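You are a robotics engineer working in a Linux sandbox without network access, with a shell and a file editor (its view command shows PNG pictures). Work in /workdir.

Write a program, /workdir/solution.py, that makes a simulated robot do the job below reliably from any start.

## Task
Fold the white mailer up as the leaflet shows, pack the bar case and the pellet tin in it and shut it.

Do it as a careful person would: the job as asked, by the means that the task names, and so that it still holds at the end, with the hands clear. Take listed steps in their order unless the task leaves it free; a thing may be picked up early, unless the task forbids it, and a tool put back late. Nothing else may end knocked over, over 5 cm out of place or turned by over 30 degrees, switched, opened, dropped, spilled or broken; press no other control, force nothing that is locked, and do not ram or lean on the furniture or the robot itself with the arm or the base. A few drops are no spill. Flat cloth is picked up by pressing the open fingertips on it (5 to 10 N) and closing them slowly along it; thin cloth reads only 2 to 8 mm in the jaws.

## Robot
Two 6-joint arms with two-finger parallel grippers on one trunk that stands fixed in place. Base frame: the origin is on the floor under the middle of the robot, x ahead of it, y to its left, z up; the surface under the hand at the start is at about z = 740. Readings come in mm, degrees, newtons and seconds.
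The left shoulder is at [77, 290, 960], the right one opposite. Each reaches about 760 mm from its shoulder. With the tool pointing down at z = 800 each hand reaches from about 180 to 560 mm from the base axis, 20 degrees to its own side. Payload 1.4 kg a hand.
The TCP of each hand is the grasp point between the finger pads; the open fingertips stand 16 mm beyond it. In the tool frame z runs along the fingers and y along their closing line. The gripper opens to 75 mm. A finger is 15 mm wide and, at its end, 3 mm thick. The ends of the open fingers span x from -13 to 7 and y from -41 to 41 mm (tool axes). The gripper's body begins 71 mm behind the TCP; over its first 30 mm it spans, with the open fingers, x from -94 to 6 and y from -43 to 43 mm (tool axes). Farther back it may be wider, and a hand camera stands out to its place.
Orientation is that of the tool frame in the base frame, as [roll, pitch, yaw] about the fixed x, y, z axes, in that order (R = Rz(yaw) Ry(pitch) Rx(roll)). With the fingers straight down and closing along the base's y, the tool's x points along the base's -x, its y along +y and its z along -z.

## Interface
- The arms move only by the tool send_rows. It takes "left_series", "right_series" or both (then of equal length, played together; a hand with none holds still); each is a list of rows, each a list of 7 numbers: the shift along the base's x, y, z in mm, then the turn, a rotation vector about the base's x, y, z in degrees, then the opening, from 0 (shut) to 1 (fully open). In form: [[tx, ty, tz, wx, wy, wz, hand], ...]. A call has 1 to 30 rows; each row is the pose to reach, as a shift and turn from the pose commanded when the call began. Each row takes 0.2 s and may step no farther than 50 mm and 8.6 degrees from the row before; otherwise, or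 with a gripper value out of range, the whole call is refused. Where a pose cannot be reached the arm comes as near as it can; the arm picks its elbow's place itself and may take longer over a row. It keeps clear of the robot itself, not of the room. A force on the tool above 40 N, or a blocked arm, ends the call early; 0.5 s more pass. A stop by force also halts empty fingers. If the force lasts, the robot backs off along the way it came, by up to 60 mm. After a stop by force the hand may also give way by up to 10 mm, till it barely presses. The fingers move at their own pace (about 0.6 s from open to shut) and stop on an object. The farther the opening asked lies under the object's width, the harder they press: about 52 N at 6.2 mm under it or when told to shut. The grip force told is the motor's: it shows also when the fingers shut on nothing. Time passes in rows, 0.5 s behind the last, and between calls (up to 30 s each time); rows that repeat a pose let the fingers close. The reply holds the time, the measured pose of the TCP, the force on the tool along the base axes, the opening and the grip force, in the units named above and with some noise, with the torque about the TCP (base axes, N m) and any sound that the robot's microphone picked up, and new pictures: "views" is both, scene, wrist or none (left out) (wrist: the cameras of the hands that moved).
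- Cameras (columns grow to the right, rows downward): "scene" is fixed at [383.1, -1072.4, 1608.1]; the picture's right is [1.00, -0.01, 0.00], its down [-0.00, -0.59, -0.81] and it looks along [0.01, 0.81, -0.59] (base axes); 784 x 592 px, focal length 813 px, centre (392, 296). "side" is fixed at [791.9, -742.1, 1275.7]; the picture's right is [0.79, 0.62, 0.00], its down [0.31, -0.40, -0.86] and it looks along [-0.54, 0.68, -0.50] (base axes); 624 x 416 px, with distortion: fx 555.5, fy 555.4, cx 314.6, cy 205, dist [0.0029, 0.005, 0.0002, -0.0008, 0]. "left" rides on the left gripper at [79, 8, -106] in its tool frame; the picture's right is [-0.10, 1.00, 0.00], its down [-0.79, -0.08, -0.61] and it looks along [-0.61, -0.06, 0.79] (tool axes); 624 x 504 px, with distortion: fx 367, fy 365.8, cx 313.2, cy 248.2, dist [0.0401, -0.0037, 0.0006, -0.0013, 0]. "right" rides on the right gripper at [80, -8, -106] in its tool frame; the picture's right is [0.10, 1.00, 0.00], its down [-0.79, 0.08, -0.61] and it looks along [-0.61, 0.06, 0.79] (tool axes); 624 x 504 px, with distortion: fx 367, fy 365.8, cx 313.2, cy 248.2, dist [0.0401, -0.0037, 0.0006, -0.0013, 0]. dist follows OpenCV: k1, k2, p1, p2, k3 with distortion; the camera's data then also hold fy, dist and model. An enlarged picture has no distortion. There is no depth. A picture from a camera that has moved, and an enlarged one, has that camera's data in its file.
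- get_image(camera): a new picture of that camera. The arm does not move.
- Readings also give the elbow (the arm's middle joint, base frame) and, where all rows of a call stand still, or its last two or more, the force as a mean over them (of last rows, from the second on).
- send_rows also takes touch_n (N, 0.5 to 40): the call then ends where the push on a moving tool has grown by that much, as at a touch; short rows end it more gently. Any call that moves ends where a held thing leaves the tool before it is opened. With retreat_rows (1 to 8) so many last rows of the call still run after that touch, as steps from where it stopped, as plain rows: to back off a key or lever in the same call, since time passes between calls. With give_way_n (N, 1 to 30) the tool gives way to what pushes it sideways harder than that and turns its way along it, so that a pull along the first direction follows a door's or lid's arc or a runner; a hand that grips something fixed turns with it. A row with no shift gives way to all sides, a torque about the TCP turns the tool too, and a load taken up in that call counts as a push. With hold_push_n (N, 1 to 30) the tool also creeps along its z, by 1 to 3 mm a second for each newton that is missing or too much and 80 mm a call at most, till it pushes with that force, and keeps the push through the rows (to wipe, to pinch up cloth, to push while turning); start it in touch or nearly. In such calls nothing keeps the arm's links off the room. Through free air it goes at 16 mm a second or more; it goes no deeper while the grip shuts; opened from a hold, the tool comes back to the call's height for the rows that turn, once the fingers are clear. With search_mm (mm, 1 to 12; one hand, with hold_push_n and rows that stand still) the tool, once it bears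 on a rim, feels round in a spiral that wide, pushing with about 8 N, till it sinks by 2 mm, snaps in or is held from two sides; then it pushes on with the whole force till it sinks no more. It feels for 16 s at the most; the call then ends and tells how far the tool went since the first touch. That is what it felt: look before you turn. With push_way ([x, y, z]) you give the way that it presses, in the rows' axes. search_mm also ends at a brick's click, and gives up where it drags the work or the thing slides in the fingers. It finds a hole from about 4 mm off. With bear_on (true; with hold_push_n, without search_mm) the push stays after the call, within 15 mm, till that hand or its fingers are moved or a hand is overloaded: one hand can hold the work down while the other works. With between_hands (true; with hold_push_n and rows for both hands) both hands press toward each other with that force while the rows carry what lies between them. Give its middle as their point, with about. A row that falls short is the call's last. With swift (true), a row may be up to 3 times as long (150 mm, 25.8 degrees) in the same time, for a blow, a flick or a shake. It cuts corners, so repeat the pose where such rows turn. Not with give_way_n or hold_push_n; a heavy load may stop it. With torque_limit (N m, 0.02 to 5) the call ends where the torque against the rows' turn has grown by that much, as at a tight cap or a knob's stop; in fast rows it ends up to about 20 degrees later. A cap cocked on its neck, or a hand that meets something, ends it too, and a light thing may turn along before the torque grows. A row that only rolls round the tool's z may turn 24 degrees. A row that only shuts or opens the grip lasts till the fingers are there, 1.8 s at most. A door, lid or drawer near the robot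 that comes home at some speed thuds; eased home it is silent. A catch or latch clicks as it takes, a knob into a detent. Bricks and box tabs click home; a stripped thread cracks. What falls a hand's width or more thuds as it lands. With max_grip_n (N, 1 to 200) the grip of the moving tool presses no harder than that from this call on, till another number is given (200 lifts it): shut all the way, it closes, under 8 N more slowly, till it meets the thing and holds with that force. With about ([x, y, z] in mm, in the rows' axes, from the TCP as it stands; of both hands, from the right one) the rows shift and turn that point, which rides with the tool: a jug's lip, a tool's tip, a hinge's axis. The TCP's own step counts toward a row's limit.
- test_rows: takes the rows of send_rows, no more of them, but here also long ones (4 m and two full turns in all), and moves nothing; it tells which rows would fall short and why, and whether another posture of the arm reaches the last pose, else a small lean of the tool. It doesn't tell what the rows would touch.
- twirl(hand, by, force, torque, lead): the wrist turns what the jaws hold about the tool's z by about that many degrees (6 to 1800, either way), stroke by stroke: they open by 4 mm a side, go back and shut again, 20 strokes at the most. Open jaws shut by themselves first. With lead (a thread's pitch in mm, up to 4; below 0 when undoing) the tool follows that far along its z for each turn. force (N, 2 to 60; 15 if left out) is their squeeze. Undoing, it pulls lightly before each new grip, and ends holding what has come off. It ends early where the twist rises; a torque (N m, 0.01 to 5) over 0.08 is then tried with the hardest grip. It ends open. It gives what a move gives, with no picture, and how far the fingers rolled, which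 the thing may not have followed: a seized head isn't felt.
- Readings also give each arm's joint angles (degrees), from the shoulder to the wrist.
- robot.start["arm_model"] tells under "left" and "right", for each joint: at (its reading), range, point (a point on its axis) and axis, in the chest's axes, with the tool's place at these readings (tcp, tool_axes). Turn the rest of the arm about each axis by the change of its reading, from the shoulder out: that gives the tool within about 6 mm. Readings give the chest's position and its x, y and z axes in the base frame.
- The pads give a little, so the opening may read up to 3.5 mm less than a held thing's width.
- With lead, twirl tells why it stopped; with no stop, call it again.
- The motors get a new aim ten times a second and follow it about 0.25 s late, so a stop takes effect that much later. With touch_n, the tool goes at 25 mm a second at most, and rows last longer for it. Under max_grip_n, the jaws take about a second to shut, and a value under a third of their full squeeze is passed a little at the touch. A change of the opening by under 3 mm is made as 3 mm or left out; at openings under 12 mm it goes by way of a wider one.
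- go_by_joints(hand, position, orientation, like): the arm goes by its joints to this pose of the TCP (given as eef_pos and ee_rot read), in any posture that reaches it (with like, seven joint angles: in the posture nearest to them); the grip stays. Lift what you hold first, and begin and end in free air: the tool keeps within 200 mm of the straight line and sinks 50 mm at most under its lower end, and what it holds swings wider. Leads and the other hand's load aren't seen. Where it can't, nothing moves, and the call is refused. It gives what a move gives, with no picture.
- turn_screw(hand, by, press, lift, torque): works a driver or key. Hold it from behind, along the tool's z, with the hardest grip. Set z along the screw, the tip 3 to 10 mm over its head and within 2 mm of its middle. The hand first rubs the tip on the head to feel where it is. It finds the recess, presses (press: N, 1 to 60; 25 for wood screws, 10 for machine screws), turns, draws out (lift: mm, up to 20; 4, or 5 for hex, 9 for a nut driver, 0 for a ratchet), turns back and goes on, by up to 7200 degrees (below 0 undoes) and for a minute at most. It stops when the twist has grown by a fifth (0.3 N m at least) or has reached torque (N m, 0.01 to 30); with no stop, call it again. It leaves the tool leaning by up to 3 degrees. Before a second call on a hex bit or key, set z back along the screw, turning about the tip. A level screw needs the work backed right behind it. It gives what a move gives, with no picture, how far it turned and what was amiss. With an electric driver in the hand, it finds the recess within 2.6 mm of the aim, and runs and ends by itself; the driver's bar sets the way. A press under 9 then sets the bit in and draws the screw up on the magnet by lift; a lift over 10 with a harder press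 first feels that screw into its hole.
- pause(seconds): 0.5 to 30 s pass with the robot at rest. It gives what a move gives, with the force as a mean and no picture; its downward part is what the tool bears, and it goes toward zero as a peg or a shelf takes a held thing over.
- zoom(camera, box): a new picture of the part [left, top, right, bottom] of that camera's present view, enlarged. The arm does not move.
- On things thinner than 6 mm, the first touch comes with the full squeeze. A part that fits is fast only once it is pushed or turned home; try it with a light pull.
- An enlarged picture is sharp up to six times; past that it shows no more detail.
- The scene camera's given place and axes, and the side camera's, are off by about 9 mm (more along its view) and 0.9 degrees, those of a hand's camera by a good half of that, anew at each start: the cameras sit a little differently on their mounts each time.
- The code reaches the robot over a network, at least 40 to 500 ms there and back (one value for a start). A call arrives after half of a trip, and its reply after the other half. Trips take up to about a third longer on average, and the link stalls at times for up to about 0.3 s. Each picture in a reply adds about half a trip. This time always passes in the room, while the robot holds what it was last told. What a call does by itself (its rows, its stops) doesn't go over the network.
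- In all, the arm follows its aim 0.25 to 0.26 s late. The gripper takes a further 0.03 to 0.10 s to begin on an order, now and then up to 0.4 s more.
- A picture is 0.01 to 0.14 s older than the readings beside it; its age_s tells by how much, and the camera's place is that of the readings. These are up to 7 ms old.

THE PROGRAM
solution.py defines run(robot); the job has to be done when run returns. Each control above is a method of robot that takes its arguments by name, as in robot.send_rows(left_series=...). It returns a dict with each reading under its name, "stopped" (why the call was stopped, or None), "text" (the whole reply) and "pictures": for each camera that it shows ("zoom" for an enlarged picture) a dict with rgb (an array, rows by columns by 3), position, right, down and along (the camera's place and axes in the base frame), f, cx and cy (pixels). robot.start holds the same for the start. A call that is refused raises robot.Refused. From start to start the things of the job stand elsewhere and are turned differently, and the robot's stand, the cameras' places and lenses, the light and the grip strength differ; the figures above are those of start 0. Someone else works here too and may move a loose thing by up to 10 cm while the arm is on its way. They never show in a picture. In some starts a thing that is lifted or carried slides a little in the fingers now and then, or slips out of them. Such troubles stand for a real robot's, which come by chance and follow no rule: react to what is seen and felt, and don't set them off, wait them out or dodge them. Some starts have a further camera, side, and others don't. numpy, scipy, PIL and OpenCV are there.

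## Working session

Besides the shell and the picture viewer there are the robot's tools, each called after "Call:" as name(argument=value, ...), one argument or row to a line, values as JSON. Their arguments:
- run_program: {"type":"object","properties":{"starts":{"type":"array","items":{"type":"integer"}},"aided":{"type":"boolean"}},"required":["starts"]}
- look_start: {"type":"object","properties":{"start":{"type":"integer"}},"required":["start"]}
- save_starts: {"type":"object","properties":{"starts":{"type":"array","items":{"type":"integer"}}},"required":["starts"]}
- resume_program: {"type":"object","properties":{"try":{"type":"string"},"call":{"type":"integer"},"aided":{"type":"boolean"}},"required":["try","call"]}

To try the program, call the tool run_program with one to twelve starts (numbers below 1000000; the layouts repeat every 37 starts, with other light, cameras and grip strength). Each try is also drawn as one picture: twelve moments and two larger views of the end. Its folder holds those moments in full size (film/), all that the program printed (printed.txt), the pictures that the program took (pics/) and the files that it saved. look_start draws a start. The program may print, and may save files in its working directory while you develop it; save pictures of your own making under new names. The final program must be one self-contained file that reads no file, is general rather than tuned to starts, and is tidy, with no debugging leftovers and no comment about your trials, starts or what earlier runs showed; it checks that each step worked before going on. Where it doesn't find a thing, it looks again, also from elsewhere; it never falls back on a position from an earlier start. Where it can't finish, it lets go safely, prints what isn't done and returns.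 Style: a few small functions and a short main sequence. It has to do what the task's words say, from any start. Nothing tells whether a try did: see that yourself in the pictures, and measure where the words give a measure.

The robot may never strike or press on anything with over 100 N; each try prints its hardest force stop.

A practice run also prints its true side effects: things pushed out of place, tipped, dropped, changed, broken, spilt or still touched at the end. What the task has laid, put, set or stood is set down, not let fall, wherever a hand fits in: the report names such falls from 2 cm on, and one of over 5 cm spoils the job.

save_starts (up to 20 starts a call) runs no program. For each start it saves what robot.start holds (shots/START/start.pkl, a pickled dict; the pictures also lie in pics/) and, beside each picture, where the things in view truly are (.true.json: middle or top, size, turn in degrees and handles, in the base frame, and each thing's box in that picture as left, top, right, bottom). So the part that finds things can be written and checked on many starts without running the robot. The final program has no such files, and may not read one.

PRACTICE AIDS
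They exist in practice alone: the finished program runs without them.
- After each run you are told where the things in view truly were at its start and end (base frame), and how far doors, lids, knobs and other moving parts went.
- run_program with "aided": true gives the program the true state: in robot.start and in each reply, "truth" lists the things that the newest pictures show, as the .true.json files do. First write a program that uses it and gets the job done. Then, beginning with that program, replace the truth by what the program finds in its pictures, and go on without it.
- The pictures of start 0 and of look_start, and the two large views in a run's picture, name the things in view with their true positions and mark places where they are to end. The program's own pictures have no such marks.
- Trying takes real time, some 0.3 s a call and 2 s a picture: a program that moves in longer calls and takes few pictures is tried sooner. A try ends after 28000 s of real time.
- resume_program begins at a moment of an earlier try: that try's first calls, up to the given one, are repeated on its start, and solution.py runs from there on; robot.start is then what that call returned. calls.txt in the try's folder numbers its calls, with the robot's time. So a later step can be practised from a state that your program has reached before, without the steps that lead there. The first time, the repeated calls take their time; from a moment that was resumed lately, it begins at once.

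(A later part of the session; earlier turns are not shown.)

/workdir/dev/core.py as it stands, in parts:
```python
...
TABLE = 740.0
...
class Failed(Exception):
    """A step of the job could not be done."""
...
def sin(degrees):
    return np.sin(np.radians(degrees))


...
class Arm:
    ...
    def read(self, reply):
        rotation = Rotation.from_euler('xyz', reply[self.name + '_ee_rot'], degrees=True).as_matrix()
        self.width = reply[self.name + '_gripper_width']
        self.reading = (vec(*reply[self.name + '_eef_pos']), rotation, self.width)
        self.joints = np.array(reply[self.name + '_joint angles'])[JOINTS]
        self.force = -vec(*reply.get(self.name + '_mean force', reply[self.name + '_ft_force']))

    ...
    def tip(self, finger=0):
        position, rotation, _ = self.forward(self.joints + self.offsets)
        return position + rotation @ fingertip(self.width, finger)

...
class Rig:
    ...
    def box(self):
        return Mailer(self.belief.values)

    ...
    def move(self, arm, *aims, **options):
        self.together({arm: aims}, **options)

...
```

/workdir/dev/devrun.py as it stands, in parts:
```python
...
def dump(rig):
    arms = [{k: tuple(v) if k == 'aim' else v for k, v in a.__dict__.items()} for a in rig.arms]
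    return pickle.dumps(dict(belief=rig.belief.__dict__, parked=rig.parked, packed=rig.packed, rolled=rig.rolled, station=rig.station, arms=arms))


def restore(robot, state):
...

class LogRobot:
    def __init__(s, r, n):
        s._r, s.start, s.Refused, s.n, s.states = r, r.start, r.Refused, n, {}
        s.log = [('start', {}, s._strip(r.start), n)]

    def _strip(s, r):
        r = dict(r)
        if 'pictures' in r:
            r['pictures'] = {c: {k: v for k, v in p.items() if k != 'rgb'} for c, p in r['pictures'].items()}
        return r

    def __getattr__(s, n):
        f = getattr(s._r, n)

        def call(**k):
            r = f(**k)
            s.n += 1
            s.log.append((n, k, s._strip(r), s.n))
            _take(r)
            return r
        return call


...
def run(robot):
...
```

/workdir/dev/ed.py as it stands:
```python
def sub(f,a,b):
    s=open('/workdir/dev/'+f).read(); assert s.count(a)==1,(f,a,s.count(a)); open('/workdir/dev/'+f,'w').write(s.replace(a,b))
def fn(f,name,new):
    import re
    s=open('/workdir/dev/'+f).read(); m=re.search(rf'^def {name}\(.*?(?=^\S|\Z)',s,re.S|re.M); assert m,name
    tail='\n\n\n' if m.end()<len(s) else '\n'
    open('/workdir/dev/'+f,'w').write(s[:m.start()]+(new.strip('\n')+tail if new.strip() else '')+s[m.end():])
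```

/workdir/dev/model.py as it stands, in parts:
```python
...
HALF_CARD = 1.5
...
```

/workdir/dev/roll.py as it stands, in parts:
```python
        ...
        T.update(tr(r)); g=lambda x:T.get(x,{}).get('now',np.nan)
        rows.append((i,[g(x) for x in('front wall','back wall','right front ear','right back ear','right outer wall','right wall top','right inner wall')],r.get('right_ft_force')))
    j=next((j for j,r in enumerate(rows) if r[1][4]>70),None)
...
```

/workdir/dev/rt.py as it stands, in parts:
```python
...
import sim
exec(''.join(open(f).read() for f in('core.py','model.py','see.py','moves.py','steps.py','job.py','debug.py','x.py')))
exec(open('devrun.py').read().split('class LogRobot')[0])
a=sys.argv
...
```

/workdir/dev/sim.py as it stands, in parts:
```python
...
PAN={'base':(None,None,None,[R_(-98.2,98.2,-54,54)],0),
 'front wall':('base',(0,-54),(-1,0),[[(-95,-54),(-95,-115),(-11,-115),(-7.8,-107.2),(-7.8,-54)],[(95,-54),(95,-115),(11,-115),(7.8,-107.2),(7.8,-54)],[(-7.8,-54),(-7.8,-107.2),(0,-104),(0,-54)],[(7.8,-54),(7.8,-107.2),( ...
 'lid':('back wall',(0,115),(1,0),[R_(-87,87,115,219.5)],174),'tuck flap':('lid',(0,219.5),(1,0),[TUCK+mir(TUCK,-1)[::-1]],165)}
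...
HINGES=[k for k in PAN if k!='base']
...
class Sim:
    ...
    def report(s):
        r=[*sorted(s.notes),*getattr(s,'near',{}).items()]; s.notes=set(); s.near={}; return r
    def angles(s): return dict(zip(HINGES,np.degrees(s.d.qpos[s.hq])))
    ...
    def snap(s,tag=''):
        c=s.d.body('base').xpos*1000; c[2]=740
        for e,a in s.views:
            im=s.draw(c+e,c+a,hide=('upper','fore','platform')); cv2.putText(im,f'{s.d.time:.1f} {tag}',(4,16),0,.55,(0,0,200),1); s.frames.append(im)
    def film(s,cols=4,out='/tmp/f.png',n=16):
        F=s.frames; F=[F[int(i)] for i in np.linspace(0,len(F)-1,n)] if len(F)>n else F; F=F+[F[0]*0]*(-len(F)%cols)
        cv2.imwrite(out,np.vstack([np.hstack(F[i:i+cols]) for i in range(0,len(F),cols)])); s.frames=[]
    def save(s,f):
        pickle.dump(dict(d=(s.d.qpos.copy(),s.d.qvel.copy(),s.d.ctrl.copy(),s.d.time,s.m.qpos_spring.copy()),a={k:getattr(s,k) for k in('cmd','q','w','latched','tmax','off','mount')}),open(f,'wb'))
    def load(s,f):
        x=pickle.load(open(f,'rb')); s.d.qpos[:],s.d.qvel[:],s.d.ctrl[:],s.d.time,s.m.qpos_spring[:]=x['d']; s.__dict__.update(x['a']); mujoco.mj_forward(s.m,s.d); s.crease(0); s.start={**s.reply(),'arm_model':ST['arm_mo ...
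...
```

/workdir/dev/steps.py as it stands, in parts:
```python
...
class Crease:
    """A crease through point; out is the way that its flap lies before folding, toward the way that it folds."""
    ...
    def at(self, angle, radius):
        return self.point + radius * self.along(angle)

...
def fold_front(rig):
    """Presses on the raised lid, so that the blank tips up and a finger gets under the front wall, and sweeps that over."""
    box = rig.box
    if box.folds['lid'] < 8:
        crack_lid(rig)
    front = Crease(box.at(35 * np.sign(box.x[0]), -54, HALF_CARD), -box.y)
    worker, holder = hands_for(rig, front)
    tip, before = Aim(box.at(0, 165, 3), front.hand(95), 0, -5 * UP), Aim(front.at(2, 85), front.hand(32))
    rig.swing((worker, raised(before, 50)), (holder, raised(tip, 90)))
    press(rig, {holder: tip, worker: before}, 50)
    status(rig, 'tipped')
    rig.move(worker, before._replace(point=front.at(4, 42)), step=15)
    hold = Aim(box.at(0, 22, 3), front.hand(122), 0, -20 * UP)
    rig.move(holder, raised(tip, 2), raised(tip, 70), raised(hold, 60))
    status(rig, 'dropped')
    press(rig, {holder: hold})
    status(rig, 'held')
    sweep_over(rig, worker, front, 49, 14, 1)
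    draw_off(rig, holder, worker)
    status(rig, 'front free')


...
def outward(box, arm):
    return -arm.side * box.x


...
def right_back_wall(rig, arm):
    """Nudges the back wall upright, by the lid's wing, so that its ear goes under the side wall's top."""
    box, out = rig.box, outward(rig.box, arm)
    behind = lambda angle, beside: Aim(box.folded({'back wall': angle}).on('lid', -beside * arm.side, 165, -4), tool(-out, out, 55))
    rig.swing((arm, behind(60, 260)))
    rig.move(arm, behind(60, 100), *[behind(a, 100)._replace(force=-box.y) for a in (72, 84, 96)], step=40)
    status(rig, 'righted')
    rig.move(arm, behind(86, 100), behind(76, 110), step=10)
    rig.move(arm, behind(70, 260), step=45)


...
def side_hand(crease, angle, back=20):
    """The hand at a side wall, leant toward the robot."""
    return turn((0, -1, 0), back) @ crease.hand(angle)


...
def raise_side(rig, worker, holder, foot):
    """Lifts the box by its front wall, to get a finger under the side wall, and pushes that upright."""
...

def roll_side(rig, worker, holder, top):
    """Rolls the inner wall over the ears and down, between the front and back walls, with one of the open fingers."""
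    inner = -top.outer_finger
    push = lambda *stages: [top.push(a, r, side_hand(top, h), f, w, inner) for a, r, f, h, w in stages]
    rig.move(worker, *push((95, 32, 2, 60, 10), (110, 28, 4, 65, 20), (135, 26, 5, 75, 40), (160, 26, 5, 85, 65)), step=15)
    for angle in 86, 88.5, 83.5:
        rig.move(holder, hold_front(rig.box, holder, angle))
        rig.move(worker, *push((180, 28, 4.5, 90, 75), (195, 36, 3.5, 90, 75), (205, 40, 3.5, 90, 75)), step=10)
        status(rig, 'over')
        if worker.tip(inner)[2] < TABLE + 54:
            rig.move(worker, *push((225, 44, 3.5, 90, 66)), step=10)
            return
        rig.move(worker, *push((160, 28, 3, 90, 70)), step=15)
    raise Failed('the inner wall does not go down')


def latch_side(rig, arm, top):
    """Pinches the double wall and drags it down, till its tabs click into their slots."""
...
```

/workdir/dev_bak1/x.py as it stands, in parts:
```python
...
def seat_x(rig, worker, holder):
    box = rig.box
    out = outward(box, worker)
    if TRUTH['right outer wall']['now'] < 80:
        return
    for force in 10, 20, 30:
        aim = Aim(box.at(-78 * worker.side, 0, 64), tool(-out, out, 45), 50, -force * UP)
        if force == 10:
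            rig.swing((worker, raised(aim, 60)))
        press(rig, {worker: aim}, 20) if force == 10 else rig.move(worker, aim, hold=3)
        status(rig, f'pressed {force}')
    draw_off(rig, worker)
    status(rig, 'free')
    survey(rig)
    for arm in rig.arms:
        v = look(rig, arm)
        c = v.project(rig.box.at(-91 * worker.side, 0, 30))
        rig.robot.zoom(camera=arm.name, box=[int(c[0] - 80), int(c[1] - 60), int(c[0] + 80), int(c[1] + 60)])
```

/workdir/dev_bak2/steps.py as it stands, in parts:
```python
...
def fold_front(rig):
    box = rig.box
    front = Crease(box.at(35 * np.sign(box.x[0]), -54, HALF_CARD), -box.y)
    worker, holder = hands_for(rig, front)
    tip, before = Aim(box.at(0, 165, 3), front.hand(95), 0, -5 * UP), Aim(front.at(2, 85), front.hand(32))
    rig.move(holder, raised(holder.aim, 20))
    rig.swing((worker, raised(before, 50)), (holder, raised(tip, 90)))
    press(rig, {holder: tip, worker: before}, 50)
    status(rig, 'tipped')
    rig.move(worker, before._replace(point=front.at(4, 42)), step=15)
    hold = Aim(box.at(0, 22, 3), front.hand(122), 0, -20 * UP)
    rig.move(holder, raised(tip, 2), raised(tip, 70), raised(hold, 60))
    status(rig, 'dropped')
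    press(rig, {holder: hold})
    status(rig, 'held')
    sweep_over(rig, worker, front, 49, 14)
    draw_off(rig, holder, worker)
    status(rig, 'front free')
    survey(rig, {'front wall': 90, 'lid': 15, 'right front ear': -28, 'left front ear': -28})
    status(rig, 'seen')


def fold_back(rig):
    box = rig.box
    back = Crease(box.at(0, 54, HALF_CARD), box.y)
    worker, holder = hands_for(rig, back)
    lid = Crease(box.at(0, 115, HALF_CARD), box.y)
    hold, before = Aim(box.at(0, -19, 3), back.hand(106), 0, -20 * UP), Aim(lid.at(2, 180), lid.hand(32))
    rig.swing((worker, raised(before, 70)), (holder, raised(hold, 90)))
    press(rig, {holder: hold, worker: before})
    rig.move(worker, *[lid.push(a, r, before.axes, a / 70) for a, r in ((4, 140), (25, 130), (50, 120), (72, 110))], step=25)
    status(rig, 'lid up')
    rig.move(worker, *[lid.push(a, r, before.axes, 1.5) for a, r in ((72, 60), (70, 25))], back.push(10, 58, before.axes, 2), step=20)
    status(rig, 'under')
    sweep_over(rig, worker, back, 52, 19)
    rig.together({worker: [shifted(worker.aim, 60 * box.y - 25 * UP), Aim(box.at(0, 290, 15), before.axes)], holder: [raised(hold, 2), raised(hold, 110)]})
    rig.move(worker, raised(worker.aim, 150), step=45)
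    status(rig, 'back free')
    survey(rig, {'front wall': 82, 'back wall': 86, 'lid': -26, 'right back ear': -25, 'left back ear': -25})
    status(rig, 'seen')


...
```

```bash
cd /workdir/runs; for s in 14 32 30; do echo "#### $s"; awk '/^== .*do\(rig,7\)/{f=1} /^== .*do\(rig,8\)/{exit} f' 031_start$s/status.txt | cut -c1-220 | grep -v '^astray' | head -9; done;  echo "### 8"; awk '/^== .*do\(rig,2\)/{f=1} /^== .*do\(rig,3\)/{exit} f' 031_start8/status.txt | cut -c1-220; for s in 8 11; do echo "#### $s"; awk '/^== .*do\(rig,10\)/{f=1} /^== .*do\(rig,15\)/{exit} f' 031_start$s/status.txt | cut -c1-220 | grep -E '^(seen|trouble|packed|==|gripped|laid)' ; done
```

```text
#### 14
== 115 do(rig,7)
ear: FW69 LFE172 | L -63,-54,21 e -0,-14,-3 F 1,-1,0 | R 35,-1,3 e 0,-4,-0 F -1,1,-15
trouble: FW72 LFE88 | L -142,109,4 e -27,18,1 F -0,0,0 | R 35,1,5 e -0,-2,2 F -0,0,-3
seen: box 356,4,270 FW72 BW70 lid-21 RFE90 RBE87 LFE90 LBE-16 | at348,11,-88
trouble: | L -144,105,4 e -28,15,1 F -0,2,-1
seen: box 356,4,270 FW72 BW70 lid-21 RFE90 RBE88 LFE89 LBE-16 | at347,12,-88
ear: LBE168 BW65 | L -65,56,27 e -2,14,2 F 1,3,-1 | R 38,-2,3 e 3,-5,-0 F -1,2,-19
seen: box 356,4,270 FW72 BW65 lid-21 RFE90 RBE88 LFE89 LBE86 | LBE85
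#### 32
== 138 do(rig,7)
ear: LFE172 FW76 | L -59,-54,25 e 4,-14,2 F 2,-1,0 | R 36,1,7 e 1,-2,4 F -0,1,-17
trouble: at366,-18,-93 LFE88 | L -154,105,5 e -35,17,4 F -0,0,-1 | R 35,3,9 e 0,-0,6 F -1,0,-2
seen: box 356,-6,-91 FW76 BW65 lid-12 RFE88 RBE89 LFE90 LBE-10 | at365,-18,-93 BW65
ear: LBE172 BW61 | L -65,52,25 e -2,8,-1 F 1,1,-1 | R 37,-4,7 e 2,-7,4 F -2,4,-21
seen: box 356,-6,-91 FW76 BW63 lid-13 RFE88 RBE89 LFE90 LBE90 | LBE89 BW63
#### 30
== 121 do(rig,7)
ear: LFE172 FW76 | L -62,-52,21 e 1,-13,-2 F 2,-2,0 | R 36,-2,4 e 1,-5,1 F -1,1,-15
trouble: LFE88 | L -131,100,5 e -14,11,3 F -1,-0,0 | R 35,1,7 e -0,-2,4 F -0,0,-3
seen: box 376,-4,270 FW76 BW67 lid-18 RFE89 RBE85 LFE90 LBE-14 | at378,-5,-91
trouble: | L -148,107,5 e -31,18,3 F -1,2,-0 | R 37,-1,6 e 2,-4,3 F -1,1,-4
seen: box 375,-4,269 FW76 BW67 lid-18 RFE89 RBE86 LFE90 LBE-14 | at377,-5,-91
trouble: | L -154,111,5 e -37,22,3 F -1,1,-0
seen: box 374,-3,269 FW76 BW67 lid-18 RFE89 RBE85 LFE90 LBE-13 |
ear: LBE172 | L -63,53,26 e -1,10,1 F -0,0,-1 | R 38,-3,4 e 3,-6,1 F -3,2,-18
### 8
== 44 do(rig,2)
trouble: | L -161,-74,4 e -1,-2,4 F 0,-0,0 | R 97,235,17 e -2,4,17 F -1,3,0
seen: | L -88,-97,258 e 1,3,3 F -1,-0,-0
trouble: | L -161,-72,6 e -1,-0,6 F 1,1,0 | R 101,232,10 e 2,1,10 F -1,3,0
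seen: | L -89,-99,256 e -0,1,1 F 0,-0,0
pinched: | L -152,-66,-1 e -5,-10,-1 F 1,4,-0 | R 101,219,3 e 15,4,3 F -4,1,-2
carried: box 410,40,180 | at397,38,-178 | L -148,-58,1 e -1,-2,1 F -2,1,-0 | R 86,218,2 e 1,4,2 F -1,-1,1
seen: box 409,38,182 | ROW-1 | L -7,-108,259 e -2,2,4 F 1,-1,-0
#### 8
== 283 do(rig,10)
laid: at362,-17,-93 tilt2 lid-17 @b-8,10,10,0 | L 1,8,8 e 1,-1,1 F -0,-0,-0 w54
seen: box 377,-14,267 FW91 BW90 lid-18 RFE89 RBE83 ROW87 RWT64 RIW83 LFE85 LBE84 LOW87 LWT83 LIW87 | at363,-17,-94 tilt0 @b-8,9,10,1
packed [-3.  9.  0.]:
== 299 do(rig,11)
packed [-3.  9.  0.]:
seen: box 372,-14,268 FW89 BW90 lid-17 RFE89 RBE83 ROW86 RWT64 RIW83 LFE85 LBE84 LOW87 LWT83 LIW87 |
packed [-3. 31.  0.]:
== 307 do(rig,12)
laid: at363,-15,-93 @p5,-17,10 | R 0,-17,6 e 0,-3,-1 F -1,1,-1 w66
seen: box 377,-15,268 FW90 BW90 lid-17 RFE89 RBE84 ROW86 RWT64 RIW83 LFE84 LBE84 LOW86 LWT83 LIW86 |
packed [  4. -18.   0.]:
== 324 do(rig,13)
gripped: lid-14 | L -47,-16,1 e -2,-7,-2 F 1,1,-16 | R 33,85,184 e -2,-2,-3 F -0,-0,0 w2
seen: box 377,-14,268 FW90 BW89 lid-20 TF53 RFE89 RBE84 ROW86 RWT63 RIW83 LFE84 LBE83 LOW86 LWT82 LIW86 | at363,-16,-92 lid-18 @b-5,32,10,0 @p4,-16,10
== 334 do(rig,14)
gripped: RLW1 BW90 | L -49,-15,2 e -4,-6,-1 F 1,1,-17 | R 107,64,114 e -3,-2,-2 F -0,-1,0 w2
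trouble: RLW43 @b-5,31,10,0 | L -47,-13,5 e -2,-4,2 F -0,-1,0 | R 100,52,120 e -51,30,-44 F -0,0,-1 w45
seen: box 371,-12,269 FW90 BW91 lid-16 TF49 RFE89 RBE84 RLW44 ROW86 RWT63 RIW83 LFE84 LBE84 LOW86 LWT81 LIW86 | at357,-15,-91 TF47 @b-6,31,10,0 @p3,-17,10
gripped: at358,-15,-91 RLW45 | L -49,-15,2 e -4,-6,-1 F 2,3,-22 | R 104,47,119 e 0,-1,-1 F -0,-0,0 w2
seen: box 372,-12,270 FW91 BW90 lid-15 TF49 RFE89 RBE84 RLW102 ROW87 RWT63 RIW83 LFE84 LBE83 LOW85 LWT81 LIW86 |
#### 11
== 300 do(rig,10)
laid: at339,23,-88 @b-8,5,9,0 | L -3,7,7 e -3,-2,-0 F 0,0,-3 w54
seen: box 336,22,271 FW89 BW89 lid-19 RFE89 RBE89 ROW88 RWT64 RIW83 LFE91 LBE90 LOW86 LWT80 LIW86 |
packed [-5.  6.  0.]:
== 316 do(rig,11)
packed [-5.  6.  0.]:
seen: box 331,24,274 FW89 BW90 lid-19 RFE89 RBE89 ROW86 RWT62 RIW83 LFE85 LBE84 LOW86 LWT78 LIW86 |
packed [-3. 30.  0.]:
== 324 do(rig,12)
laid: @b-6,31,10,0 @p4,-16,10 | R -1,-13,11 e -1,1,4 F -1,0,-0 w66
seen: box 337,23,273 FW89 BW90 lid-19 RFE89 RBE89 ROW87 RWT61 RIW83 LFE85 LBE85 LOW86 LWT76 LIW85 |
packed [  4. -18.   0.]:
== 341 do(rig,13)
gripped: lid-14 TF1 | L -49,-13,3 e -4,-4,0 F 1,2,-19 | R 35,88,188 e -0,0,0 F 0,-1,0 w2
seen: box 337,24,274 FW89 BW90 lid-21 TF56 RFE89 RBE89 ROW87 RWT60 RIW83 LFE85 LBE85 LOW84 LWT75 LIW85 | at341,25,-85 lid-19 @b-5,32,10,0
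== 351 do(rig,14)
gripped: BW90 RLW-0 | L -47,-13,3 e -2,-4,0 F 2,2,-20 | R 109,65,118 e -1,-1,2 F -0,0,-0 w2
trouble: at343,27,-87 lid-12 RLW172 @b-5,30,10,0 @p4,-17,10 | L -42,-8,8 e 3,1,5 F 1,3,-20 | R 56,58,117 e 5,-2,-1 F -2,0,-0 w6
seen: box 311,21,261 FW85 BW95 lid-14 TF51 RFE89 RBE87 RLW-3 ROW85 RWT60 RIW83 LFE84 LBE87 LOW87 LWT74 LIW85 |
gripped: FW89 BW90 lid-16 | L -47,-14,3 e -2,-5,-0 F 2,3,-22 | R 111,58,112 e 0,-1,-4 F -0,-0,0
trouble:
seen: box 304,34,265 FW88 BW90 lid-13 TF54 RFE89 RBE86 RLW100 ROW86 RWT60 RIW83 LFE85 LBE85 LOW88 LWT74 LIW85 | at307,35,-94 BW89 lid-13 TF54 @b-4,31,10,0 | L -140,-2,250 e -3,-8,-5 F -0,0,0
```

```bash
cd /workdir/dev; cat > st.py <<'E'
import pickle,sys,numpy as np
for t in sys.argv[1:]:
    L=pickle.load(open(f'../runs/{t}/log.pkl','rb'))[0]
    for j,(n,k,r,c) in enumerate(L):
        if r.get('stopped') and 'ears' not in sys.argv[0]:
            print('##',t,c,str(r['stopped'])[:60])
            for n,k,r,c in L[j-2:j+1]:
                if 'left_eef_pos' in r: print('  ',c,n,[x[0]+str(len(k[x])) for x in k if 'series' in x],*[f"{h[0]} {np.round(r[h+'_eef_pos'])} w{r[h+'_gripper_width']} F{np.round(r[h+'_ft_force'])} j{np.round(r[h+'_joint angles'])[[0,1,3,4,5,6]]}" for h in('left','right')])
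E
python3 st.py 031_start8 031_start11 031_start20| cut -c1-250; grep -n "passed its limit" -B3 -A8 ../runs/031_start11/calls.txt | head -20 | cut -c1-200; python3 - <<'E'
import pickle
L=pickle.load(open('/workdir/runs/031_start11/log.pkl','rb'))[0]
print([r['text'][:900] for n,k,r,c in L if r.get('stopped')][-1])
E
```

```text
## 031_start8 46 stopped in row 5 (right hand): the force on the tool passed 
   44 send_rows ['r16'] l [ 419.   -2. 1007.] w75.0 F[-0. -0.  0.] j[ 42.  39.  46.  78.  83. -49.] r [ 411. -318. 1008.] w75.0 F[-0. -0.  0.] j[  1.  17.  78.  83.  83. -84.]
   45 send_rows ['l15', 'r15'] l [477.  42. 805.] w0.0 F[ 2. -2. -0.] j[27. 58. 57. 58. 88. 45.] r [ 596. -345.  796.] w0.0 F[ 2. -0. -1.] j[ -3.  79.  18.  71.  91. -16.]
   46 send_rows ['l5', 'r5'] l [476.  41. 760.] w0.0 F[ 0. -0. -0.] j[27. 62. 60. 51. 88. 45.] r [ 600. -346.  767.] w0.0 F[-3.  0.  0.] j[ -3.  75.  32.  59.  91. -16.]
## 031_start8 55 stopped in row 5 (right hand): the force on the tool passed 
   54 send_rows ['l15', 'r15'] l [480.  41. 809.] w0.0 F[-2.  1.  0.] j[27. 59. 56. 58. 87. 44.] r [ 597. -345.  799.] w0.0 F[ 0. -0.  0.] j[ -3.  78.  20.  70.  90. -16.]
   55 send_rows ['l5', 'r5'] l [478.  40. 762.] w0.0 F[-0.  1. -0.] j[27. 62. 60. 51. 87. 45.] r [ 596. -347.  761.] w0.0 F[-3.  0.  0.] j[ -4.  77.  30.  61.  91. -16.]
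## 031_start8 340 stopped in row 9 (left hand): the force on the tool passed i
   338 send_rows ['r5'] l [348.  50. 754.] w0.0 F[-1.  1. 17.] j[ 41.  33. 119.  10.  78. -52.] r [ 423. -141.  861.] w2.2 F[1. 0. 0.] j[  6.  36.  96.  50.  32. -69.]
   339 send_rows ['r16'] l [348.  50. 754.] w0.0 F[-0. -0. 15.] j[ 41.  33. 119.  10.  78. -52.] r [ 398. -109.  864.] w2.4 F[ 0.  0. -1.] j[ 38.  11. 128.   5. 118.  35.]
   340 send_rows ['r12'] l [352.  48. 756.] w0.0 F[ 1. -0. -0.] j[ 41.  32. 120.   9.  78. -52.] r [ 402. -130.  861.] w45.1 F[-0. -0.  1.] j[ 18.   8. 136.  -8.  71.  -1.]
## 031_start11 231 stopped in row 4 (right hand): the held thing left the tool;
   229 send_rows ['r1'] l [282.  70. 783.] w2.6 F[-1. -0. 14.] j[ 43.  18. 135.   8.  73. -46.] r [332. -74. 791.] w37.0 F[-4. -4.  3.] j[ 43.  25. 120.  18. 106.  35.]
   230 send_rows ['r1'] l [282.  70. 783.] w2.6 F[-1.  1. 14.] j[ 43.  18. 135.   8.  73. -45.] r [347. -58. 792.] w45.5 F[-1. -3.  3.] j[ 43.  25. 121.  13. 106.  37.]
   231 send_rows ['r6'] l [284.  68. 784.] w2.6 F[-1.  0.  1.] j[ 43.  18. 135.   7.  73. -45.] r [355. -51. 877.] w45.1 F[ 0. -1. -0.] j[ 43.  16. 112.  29. 106.  37.]
## 031_start11 362 stopped in row 6 (left hand): the force on the tool passed i
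   360 send_rows ['r4'] l [320.  78. 758.] w0.0 F[-2.  1. 19.] j[ 42.  25. 134.  -2.  82. -46.] r [415. -58. 871.] w55.1 F[-2. -2.  0.] j[ 13.  41.  97.  45.  39. 100.]
   361 send_rows ['r3'] l [320.  78. 758.] w0.0 F[-2.  1. 20.] j[ 42.  25. 134.  -2.  82. -46.] r [410. -36. 872.] w28.1 F[ 1. -2.  0.] j[ 17.  36. 105.  31.  41. 107.]
   362 send_rows ['r6'] l [326.  74. 762.] w0.0 F[-0. -0.  0.] j[ 42.  24. 134.  -3.  82. -46.] r [404. -30. 872.] w6.3 F[-1. -0. -1.] j[ 18.  36. 105.  31.  41. 107.]
## 031_start20 25 stopped in row 4 (left hand): the held thing left the tool; 
   23 send_rows ['l7'] l [413. 289. 756.] w42.4 F[ 0. -1.  1.] j[  3.  36. 111.  30. 105.  66.] r [ 422. -148. 1009.] w75.0 F[-0.  0. -0.] j[ 26.  20.  74.  74.  83. -66.]
   24 send_rows ['l3'] l [416. 289. 772.] w42.4 F[ 2. -0. -0.] j[  2.  34. 110.  33. 105.  66.] r [ 422. -148. 1009.] w75.0 F[-0. -1. -1.] j[ 26.  20.  74.  74.  83. -66.]
   25 send_rows ['l8'] l [397. 366. 772.] w30.8 F[-1. -1. -0.] j[-10.  32. 114.  31. 105.  66.] r [ 422. -148. 1009.] w75.0 F[ 1. -1. -0.] j[ 26.  20.  74.  74.  83. -66.]
clock: 844.1
left_eef_pos: [325.8, 74.1, 762.4]
left_ee_rot: [166.7, 22.5, 88.1]
left_ft_force: [-0.3, -0.4, 0.2]
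left_mean force: [-2.72, 1.27, 20.47]
left_torque: [0.0, -0.01, 0.03]
left_gripper_width: 0.0
left_grip_force: 0.0
left_joint angles: [41.7, 24.1, 0.0, 134.0, -2.8, 82.0, -45.9]
left_elbow: [155.1, 214.8, 1200.9]
right_eef_pos: [404.4, -30.4, 871.9]
right_ee_rot: [-171.4, -49.2, 89.9]
right_ft_force: [-0.6, -0.3, -0.8]
right_mean force: [0.01, -1.8, 0.39]
right_torque: [0.15, 0.1, 0.14]
right_gripper_width: 6.3
right_grip_force: 42.1
right_joint angles: [17.5, 36.4, 0.0, 104.8, 31.3, 40.7, 107.2]
right_elbow: [227.9, -247.0, 1172.1]
right joints allow a turn about the tool's z of: [10.0, -230.0]
chest position: [-0.0, 0.0, 960.1]
chest axes: [[1.0, 0.0, 0.0], [0.0, 1.0, 0.0], [0.0, 0.0, 1.0]]
stops so far: 1, the hardest at 40 N
stopped in row 6 (left hand): the force on the 
```

```bash
cd /workdir/dev; sed -n 140,229p sim.py | cut -c1-240
```

```text
            a,b=sorted((m.geom(c.geom1).name,m.geom(c.geom2).name),key=lambda n:m.geom(n).contype[0]!=2)
            if m.geom(a).contype[0]==2 and ((f:=a.split()[0] in s.free) or not a.endswith((' 0',' 1'))): s.notes.add('SWING '*f+a.replace('-1','').replace('finger1','finger')+' x '+b)
    def report(s):
        r=[*sorted(s.notes),*getattr(s,'near',{}).items()]; s.notes=set(); s.near={}; return r
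    def angles(s): return dict(zip(HINGES,np.degrees(s.d.qpos[s.hq])))
    def truth(s):
        T=[]
        for n,b in(('white mailer','base'),('bar case',)*2,('pellet tin',)*2):
            B=s.d.body(b); R=B.xmat.reshape(3,3); T.append(dict(name=n,centre=list(np.round(B.xpos*1000)),yaw=float(np.round(np.degrees(np.arctan2(R[1,0],R[0,0])))),tilt=float(np.round(np.degrees(np.arccos(min(1,R[2,2])))))))
        return T+[dict(name='white mailer '+n,now=round(float(a),1)) for n,a in s.angles().items()]
    def reply(s,**k):
        r={'stopped':None,'text':'','clock':round(s.d.time,1),'chest position':[0,0,960],'truth':s.truth(),'pictures':{},**k}
        if any(t>getattr(s,'told',s.d.time) for t in s.latched.values()): r['heard']='click, click'; r['text']='heard: click, click'
        s.told=s.d.time
        for h in s.H:
            q=np.degrees(s.d.qpos[s.qa[h]])+Q0; q=q-s.off[h]; p,R,J,_,_=s.kin[h].fk(q,True); J[:3]/=1000
            F=-np.linalg.solve(J.T,s.d.actuator_force[s.ua[h]]); s.fmax=max(s.fmax,np.linalg.norm(F[:3]))
            r.update({h+'_eef_pos':list(p),h+'_ee_rot':list(Rot.from_matrix(R).as_euler('xyz',True)),h+'_ft_force':list(F[:3]),h+'_gripper_width':max(0,round(float(s.d.joint(h+'f1').qpos[0])*2000,1)),h+'_grip_force':abs(s.d.actuator(h+'g').
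        return r
    def send_rows(s,left_series=None,right_series=None,views=None,**kw):
        path={}
        for h,rows in(('left',left_series),('right',right_series)):
            if not rows: continue
            rows=np.array(rows); assert len(rows)<=30; p0,R0=s.cmd[h]; Q=[np.r_[s.q[h],s.w[h]]]; last=(p0,R0)
            for r in rows:
                p,R=p0+r[:3],Rot.from_rotvec(np.radians(r[3:6])).as_matrix()@R0
                if np.linalg.norm(p-last[0])>50 or np.degrees(Rot.from_matrix(R@last[1].T).magnitude())>8.6 or not 0<=r[6]<=1: raise Refused(f'step too long {p-last[0]} {r}')
                last=(p,R); q,e=s.kin[h].ik(p,R,Q[-1][:6]-s.off[h]); q=q+s.off[h]; Q.append(np.r_[q,r[6]*75])
                if e>3: s.notes.add(f'{h} SHORT at {s.d.time:.0f}s')
            s.cmd[h]=last if e<3 else s.kin[h].fk(q-s.off[h]); s.q[h]=q; path[h]=np.array(Q); n=len(rows)
        s.run(.2*n+.65,path); return s.reply()
    def pause(s,seconds): s.run(seconds); return s.reply()
    def get_image(s,camera): s.run(.1); return dict(truth=s.truth(),pictures={camera:s.picture(camera)})
    def zoom(s,camera,box): return s.get_image(camera)
    # ---- drawing
    def draw(s,eye,at,f=520,size=(360,270),up=(0,0,1),hide=(),real=False):
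        m,d=s.m,s.d
        if s.faces is None:
            s.faces=[]
                t=m.geom_type[g]; z=m.geom_size[g]
                if t==7: i=m.geom_dataid[g]; V=m.mesh_vert[m.mesh_vertadr[i]:m.mesh_vertadr[i]+m.mesh_vertnum[i]].astype(float)
                elif t==6: V=np.array([(a,b,c) for a in(-1,1) for b in(-1,1) for c in(-1,1)])*z
                else: V=np.array([(z[0]*np.cos(a),z[0]*np.sin(a),c*z[1]) for a in np.arange(10)*np.pi/5 for c in(-1,1)])
                Hh=ConvexHull(V); E=np.unique(np.round(Hh.equations,4),axis=0); F=[]
                for e in E:
                    P=V[abs(V@e[:3]+e[3])<6e-5]
                    if len(P)<3: continue
                    c=P.mean(0); u=P[0]-c; v=np.cross(e[:3],u); F.append((P[np.argsort(np.arctan2((P-c)@v,(P-c)@u))],e[:3]))
                s.faces.append(F)
        eye=A(*eye)/1000; fw=A(*at)/1000-eye; fw/=np.linalg.norm(fw); rt=np.cross(fw,up); rt/=np.linalg.norm(rt); C=np.array([rt,np.cross(fw,rt),fw]); W,H=size
        img=np.full((H,W,3),170,np.uint8); Z=np.zeros((H,W),np.float32); ids=np.zeros((H,W),np.int32); U,Vv=np.meshgrid((np.arange(W)-W/2)/f,(np.arange(H)-H/2)/f); k=0
        for g,F in enumerate(s.faces):
            if any(x in m.geom(g).name for x in (*hide,'table2')): continue
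            R=d.geom_xmat[g].reshape(3,3); t=C@(d.geom_xpos[g]-eye); M=C@R
            for P,n in F:
                P=P@M.T+t; nn=M@n; dd=nn@P[0]; k+=1
                if dd>=0: continue
                if P[:,2].min()<.02:
                    Q=[]
                    for a,b in zip(P,np.roll(P,-1,0)):
                        if a[2]>=.02: Q.append(a)
                        if (a[2]<.02)!=(b[2]<.02): Q.append(a+(b-a)*(.02-a[2])/(b[2]-a[2]))
                    if len(Q)<3: continue
                    P=np.array(Q)
                uv=P[:,:2]/P[:,2:]*f+(W/2,H/2); x0,y0=np.clip(np.floor(uv.min(0)),0,size).astype(int); x1,y1=np.clip(np.ceil(uv.max(0))+1,0,size).astype(int)
                if x1<=x0 or y1<=y0: continue
                mk=np.zeros((y1-y0,x1-x0),np.uint8); cv2.fillConvexPoly(mk,np.round((uv-(x0,y0))*16).astype(np.int32),1,shift=4); sl=np.s_[y0:y1,x0:x1]
                iz=np.minimum((nn[0]*U[sl]+nn[1]*Vv[sl]+nn[2])/dd,1/P[:,2].min()); w=(mk>0)&(iz>Z[sl]); Z[sl][w]=iz[w]; ids[sl][w]=k
                cut=real and m.geom_contype[g]==1 and m.geom_type[g]==7 and abs((R@n)@d.xmat[m.geom_bodyid[g]].reshape(3,3)[:,2])<.5
                img[sl][w]=np.clip(m.geom_rgba[g][2::-1]*255*(.68+.32*(R@n)@A(-.3,.45,.84))*(.2 if cut else .6 if real and m.geom_contype[g]==2 and m.geom_rgba[g][0]<.5 else .9),0,255)
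        e=(ids!=np.roll(ids,1,0))|(ids!=np.roll(ids,1,1)); img[e]=img[e]*(1 if real else .6)
        return img
    views=[((0,-500,350),(0,0,50))]
    def snap(s,tag=''):
        c=s.d.body('base').xpos*1000; c[2]=740
        for e,a in s.views:
            im=s.draw(c+e,c+a,hide=('upper','fore','platform')); cv2.putText(im,f'{s.d.time:.1f} {tag}',(4,16),0,.55,(0,0,200),1); s.frames.append(im)
    def film(s,cols=4,out='/tmp/f.png',n=16):
        F=s.frames; F=[F[int(i)] for i in np.linspace(0,len(F)-1,n)] if len(F)>n else F; F=F+[F[0]*0]*(-len(F)%cols)
        cv2.imwrite(out,np.vstack([np.hstack(F[i:i+cols]) for i in range(0,len(F),cols)])); s.frames=[]
    def save(s,f):
        pickle.dump(dict(d=(s.d.qpos.copy(),s.d.qvel.copy(),s.d.ctrl.copy(),s.d.time,s.m.qpos_spring.copy()),a={k:getattr(s,k) for k in('cmd','q','w','latched','tmax','off','mount')}),open(f,'wb'))
    def load(s,f):
        x=pickle.load(open(f,'rb')); s.d.qpos[:],s.d.qvel[:],s.d.ctrl[:],s.d.time,s.m.qpos_spring[:]=x['d']; s.__dict__.update(x['a']); mujoco.mj_forward(s.m,s.d); s.crease(0); s.start={**s.reply(),'arm_model':ST['arm_model']}
if __name__=='__main__':
    import time
    s=Sim(); t=time.time(); s.run(2); print(time.time()-t,s.truth()[:3],sum(s.m.body_mass[s.m.body(n).id] for n in PAN)); s.snap()
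    s.set_hinges(front_wall=85,back_wall=85,right_front_ear=70,right_back_ear=70,left_inner_wall=80); s.run(1); t=time.time(); s.snap(); print(time.time()-t)
    s.frames.append(s.draw((900,-700,1200),(350,0,850),f=500)); s.film(3)
```

```bash
cd /workdir/dev; export OMP_NUM_THREADS=1; cat > rx.py <<'E'
"""rx.py make | rx.py 'cases' : roll experiments in the replica"""
import sys,time
from sim import *
import sim
from sim import HINGES as SH
exec(''.join(open(f).read() for f in('core.py','model.py','see.py','moves.py','steps.py','job.py','debug.py','x.py')))
exec(open('devrun.py').read().split('class LogRobot')[0])
def creases(rig,w,d=(0,0,0)): return [Crease(rig.box.at(-98.2*w.side+d[0],y+d[1],HALF_CARD+z+d[2]),outward(rig.box,w)) for y,z in((-15,0),(-5,61))]
def put(s,**k):
    for n,(a,rest) in k.items():
        i=SH.index(n.replace('_',' ')); s.d.qpos[s.hq[i]]=np.radians(a); s.m.qpos_spring[s.hq[i]]=np.radians(rest)
if sys.argv[1]=='make':
    s=Sim(edge=230,err=0.05,seed=1); s.load('/tmp/ears.sim'); rig=restore(s,open('/tmp/ears.rig','rb').read()); L,R=rig.arms
    put(s,back_wall=(85.5,82),right_front_ear=(87.5,82),right_back_ear=(87.5,82)); s.run(1)
    raise_side(rig,R,L,creases(rig,R)[0]); s.save('/tmp/up.sim'); open('/tmp/up.rig','wb').write(dump(rig)); sys.exit()
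status=lambda *a:None
EAR0=list(sim.EAR)
for case in eval(sys.argv[1]):
    c=dict(d=(0,0,0),mu=.5,muf=.55,ear=0,bw=85.5,trace=0,latch=0)|case
    for n in sim.PAN:
        if n.endswith('ear'): sim.PAN[n][3][0][:]=[(x*(1 if 'right' in n else -1),(y+c['ear']*(y>90))*(1 if 'back' in n else -1)) for x,y in EAR0]
    s=Sim(edge=230,err=0.05,seed=1,mu=c['mu'],muf=c['muf']); s.load('/tmp/up.sim'); rig=restore(s,open('/tmp/up.rig','rb').read()); L,R=rig.arms
    put(s,back_wall=(c['bw'],c['bw']-3)); T=[]; N=['front wall','back wall','right front ear','right back ear','right outer wall','right wall top','right inner wall']
    s.views=[((-300,-98,75),(0,-80,55))]; s.every=.3; snap=s.snap
    s.snap=lambda tag='':(T.append([s.angles()[n] for n in N]+list(rig.box.axes.T@(s.d.body('base').xpos*1000-rig.box.centre))[:1]),snap() if c['trace'] else 0)
    out='ok'
    try:
        roll_side(rig,R,L,creases(rig,R,c['d'])[1])
        if c['latch']: latch_side(rig,R,creases(rig,R,c['d'])[1]); out+=' latched'*('right' in s.latched); s.snap()
    except Failed as e: out='FAIL'
    T=np.array(T); mid=T[T[:,5]+T[:,6]>60]
    if c['trace']: print('\n'.join(' '.join(f'{x:.0f}' for x in t) for t in T[::c['trace']])); s.film(4,n=12)
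    print(case,out,'minROW %.0f maxEars %.0f %.0f'%(mid[:,4].min(),T[:,2].max(),T[:,3].max()),'end',T[-1].round().astype(int),*s.report(),flush=True)
E
python3 rx.py make; time python3 rx.py "[{},dict(ear=1),dict(ear=1,mu=1),dict(ear=1,mu=1,muf=.3),dict(ear=1.5,mu=1,muf=.4,trace=2)]"
```

```text
under: box 358,-0,-90 FW79 BW78 lid-21 RFE84 RBE83 LFE84 LBE83 | at357,2,-89 FW86 BW79 lid-19 RFE82 RBE82 ROW6 RWT4 RIW3 LFE83 LBE83 | L -43,-59,30 e -3,-2,-3 F 1,0,-14 w3 | R 205,-14,3 e 2,1,-2 F -3,-2,2
righted: at357,1,-89 tilt4 FW91 BW91 lid-8 ROW15 RWT-0 RIW-0 RLW3 | R 99,62,111 e -1,-2,1 F -2,-4,0
under: tilt0 FW86 BW80 lid-19 RLW-0 | R 201,-16,11 e -1,-1,0 F -2,-3,1
up: BW79 RFE89 RBE88 ROW85 RWT4 RIW3 | R 103,-16,108 e -2,-1,1 F -1,-4,-0
{} ok minROW 88 maxEars 90 90 end [86 82 90 89 88 79 71 -2]
{'ear': 1} ok minROW 88 maxEars 90 92 end [86 85 90 89 88 75 75 -2]
{'ear': 1, 'mu': 1} ok minROW 89 maxEars 90 90 end [86 85 90 90 89 68 85 -2]
{'ear': 1, 'mu': 1, 'muf': 0.3} ok minROW 89 maxEars 90 90 end [86 85 90 90 89 68 85 -2]
86 85 89 89 85 4 3 -2
86 84 90 90 90 7 5 -2
86 84 90 91 90 46 9 -2
86 85 90 91 90 52 21 -2
86 85 90 91 90 55 19 -2
86 85 90 91 90 56 19 -2
86 85 90 90 89 59 46 -2
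86 85 90 90 89 60 67 -2
86 85 90 90 89 61 69 -2
86 85 90 89 88 55 95 -2
{'ear': 1.5, 'mu': 1, 'muf': 0.4, 'trace': 2} ok minROW 87 maxEars 90 91 end [86 85 90 89 88 55 95 -2]
real	0m9.340s
user	0m9.082s
sys	0m0.102s
```

```bash
cd /workdir/dev; export OMP_NUM_THREADS=1; time python3 rx.py "[dict(d=(x,0,z),ear=e,mu=m) for x in (5,9,13) for z,e,m in ((0,0,.5),(0,.7,.8),(-3,.7,.5))]"
```

```text
{'d': (5, 0, 0), 'ear': 0, 'mu': 0.5} ok minROW 85 maxEars 90 102 end [86 83 90 89 88 82 71 -2]
{'d': (5, 0, 0), 'ear': 0.7, 'mu': 0.8} ok minROW 90 maxEars 90 90 end [86 85 90 90 90 71 85 -2]
{'d': (5, 0, -3), 'ear': 0.7, 'mu': 0.5} ok minROW 88 maxEars 90 91 end [86 84 90 89 88 78 77 -2]
{'d': (9, 0, 0), 'ear': 0, 'mu': 0.5} FAIL minROW 78 maxEars 93 119 end [84 81 88 87 79 66 25 -2]
{'d': (9, 0, 0), 'ear': 0.7, 'mu': 0.8} ok minROW 85 maxEars 90 103 end [86 84 90 89 88 76 79 -2]
{'d': (9, 0, -3), 'ear': 0.7, 'mu': 0.5} ok minROW 87 maxEars 90 96 end [86 82 90 89 88 69 85 -2]Traceback (most recent call last):
  File "/workdir/dev/rx.py", line 33, in <module>
    print(case,out,'minROW %.0f maxEars %.0f %.0f'%(mid[:,4].min(),T[:,2].max(),T[:,3].max()),'end',T[-1].round().astype(int),*s.report(),flush=True)
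                                                    ~~~~~~~~~~~~^^
    return umr_minimum(a, axis, None, out, keepdims, initial, where)
ValueError: zero-size array to reduction operation minimum which has no identity

real	0m16.454s
user	0m15.817s
sys	0m0.176s
```

```bash
cd /workdir/dev; export OMP_NUM_THREADS=1; cp -r ../dev ../dev_bak4; python3 - <<'E'
from ed import *
fn('steps.py','roll_side','''
def roll_side(rig, worker, holder, top):
    """One finger rolls the inner wall over the ears and down, while the other keeps the outer wall upright."""
    inner = -top.outer_finger
    push = lambda angle, radius, hand, force, width=0: top.push(angle, radius, side_hand(top, hand), force, width, inner)

    def braced(angle, radius, hand, force):
        aim = push(angle, radius, hand, force)
        return aim._replace(width=(top.point - aim.point) @ top.out / sin(hand), force=aim.force - 4 * top.out)
    rig.move(worker, push(95, 36, 52, 2, 10), push(110, 32, 52, 4, 25), push(135, 30, 52, 5, 50), step=15)
    rig.move(worker, *[braced(*stage) for stage in ((155, 30, 52, 5), (175, 30, 60, 5.5), (195, 33, 70, 5.5), (210, 37, 80, 5), (225, 42, 88, 4))], step=10)
    status(rig, 'over')
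    if worker.tip(inner)[2] > TABLE + 50:
        raise Failed('the inner wall does not go down')
''')
sub('rx.py',"mid=T[T[:,5]+T[:,6]>60]","mid=T[T[:,5]+T[:,6]>min(60,(T[:,5]+T[:,6]).max()-1)]")
E
python3 rx.py "[dict(trace=2,latch=1)]"
```

```text
  ~ heard: click, click
86 85 89 89 85 4 3 -2
86 84 90 90 90 7 6 -2
86 84 90 90 90 38 7 -2
86 84 90 90 90 39 7 -2
86 84 91 91 90 55 7 -2
86 84 90 90 90 86 9 -2
86 84 90 90 90 89 33 -2
86 84 90 90 90 88 52 -2
86 84 90 90 90 87 71 -2
86 84 90 90 90 87 72 -2
86 84 90 90 90 88 92 -2
86 84 90 90 90 89 92 -2
86 84 90 90 90 90 91 -2
86 84 90 90 90 90 91 -2
86 84 90 90 90 90 91 -2
86 84 90 90 90 90 90 -2
86 84 90 90 90 91 90 -2
86 84 90 90 90 91 90 -2
86 84 90 90 90 91 90 -2
86 84 90 90 90 90 90 -2
86 84 90 90 90 90 90 -2
86 84 90 90 90 90 90 -2
86 84 90 90 90 90 90 -2
{'trace': 2, 'latch': 1} ok latched minROW 90 maxEars 91 91 end [86 84 90 90 90 90 90 -2]
```

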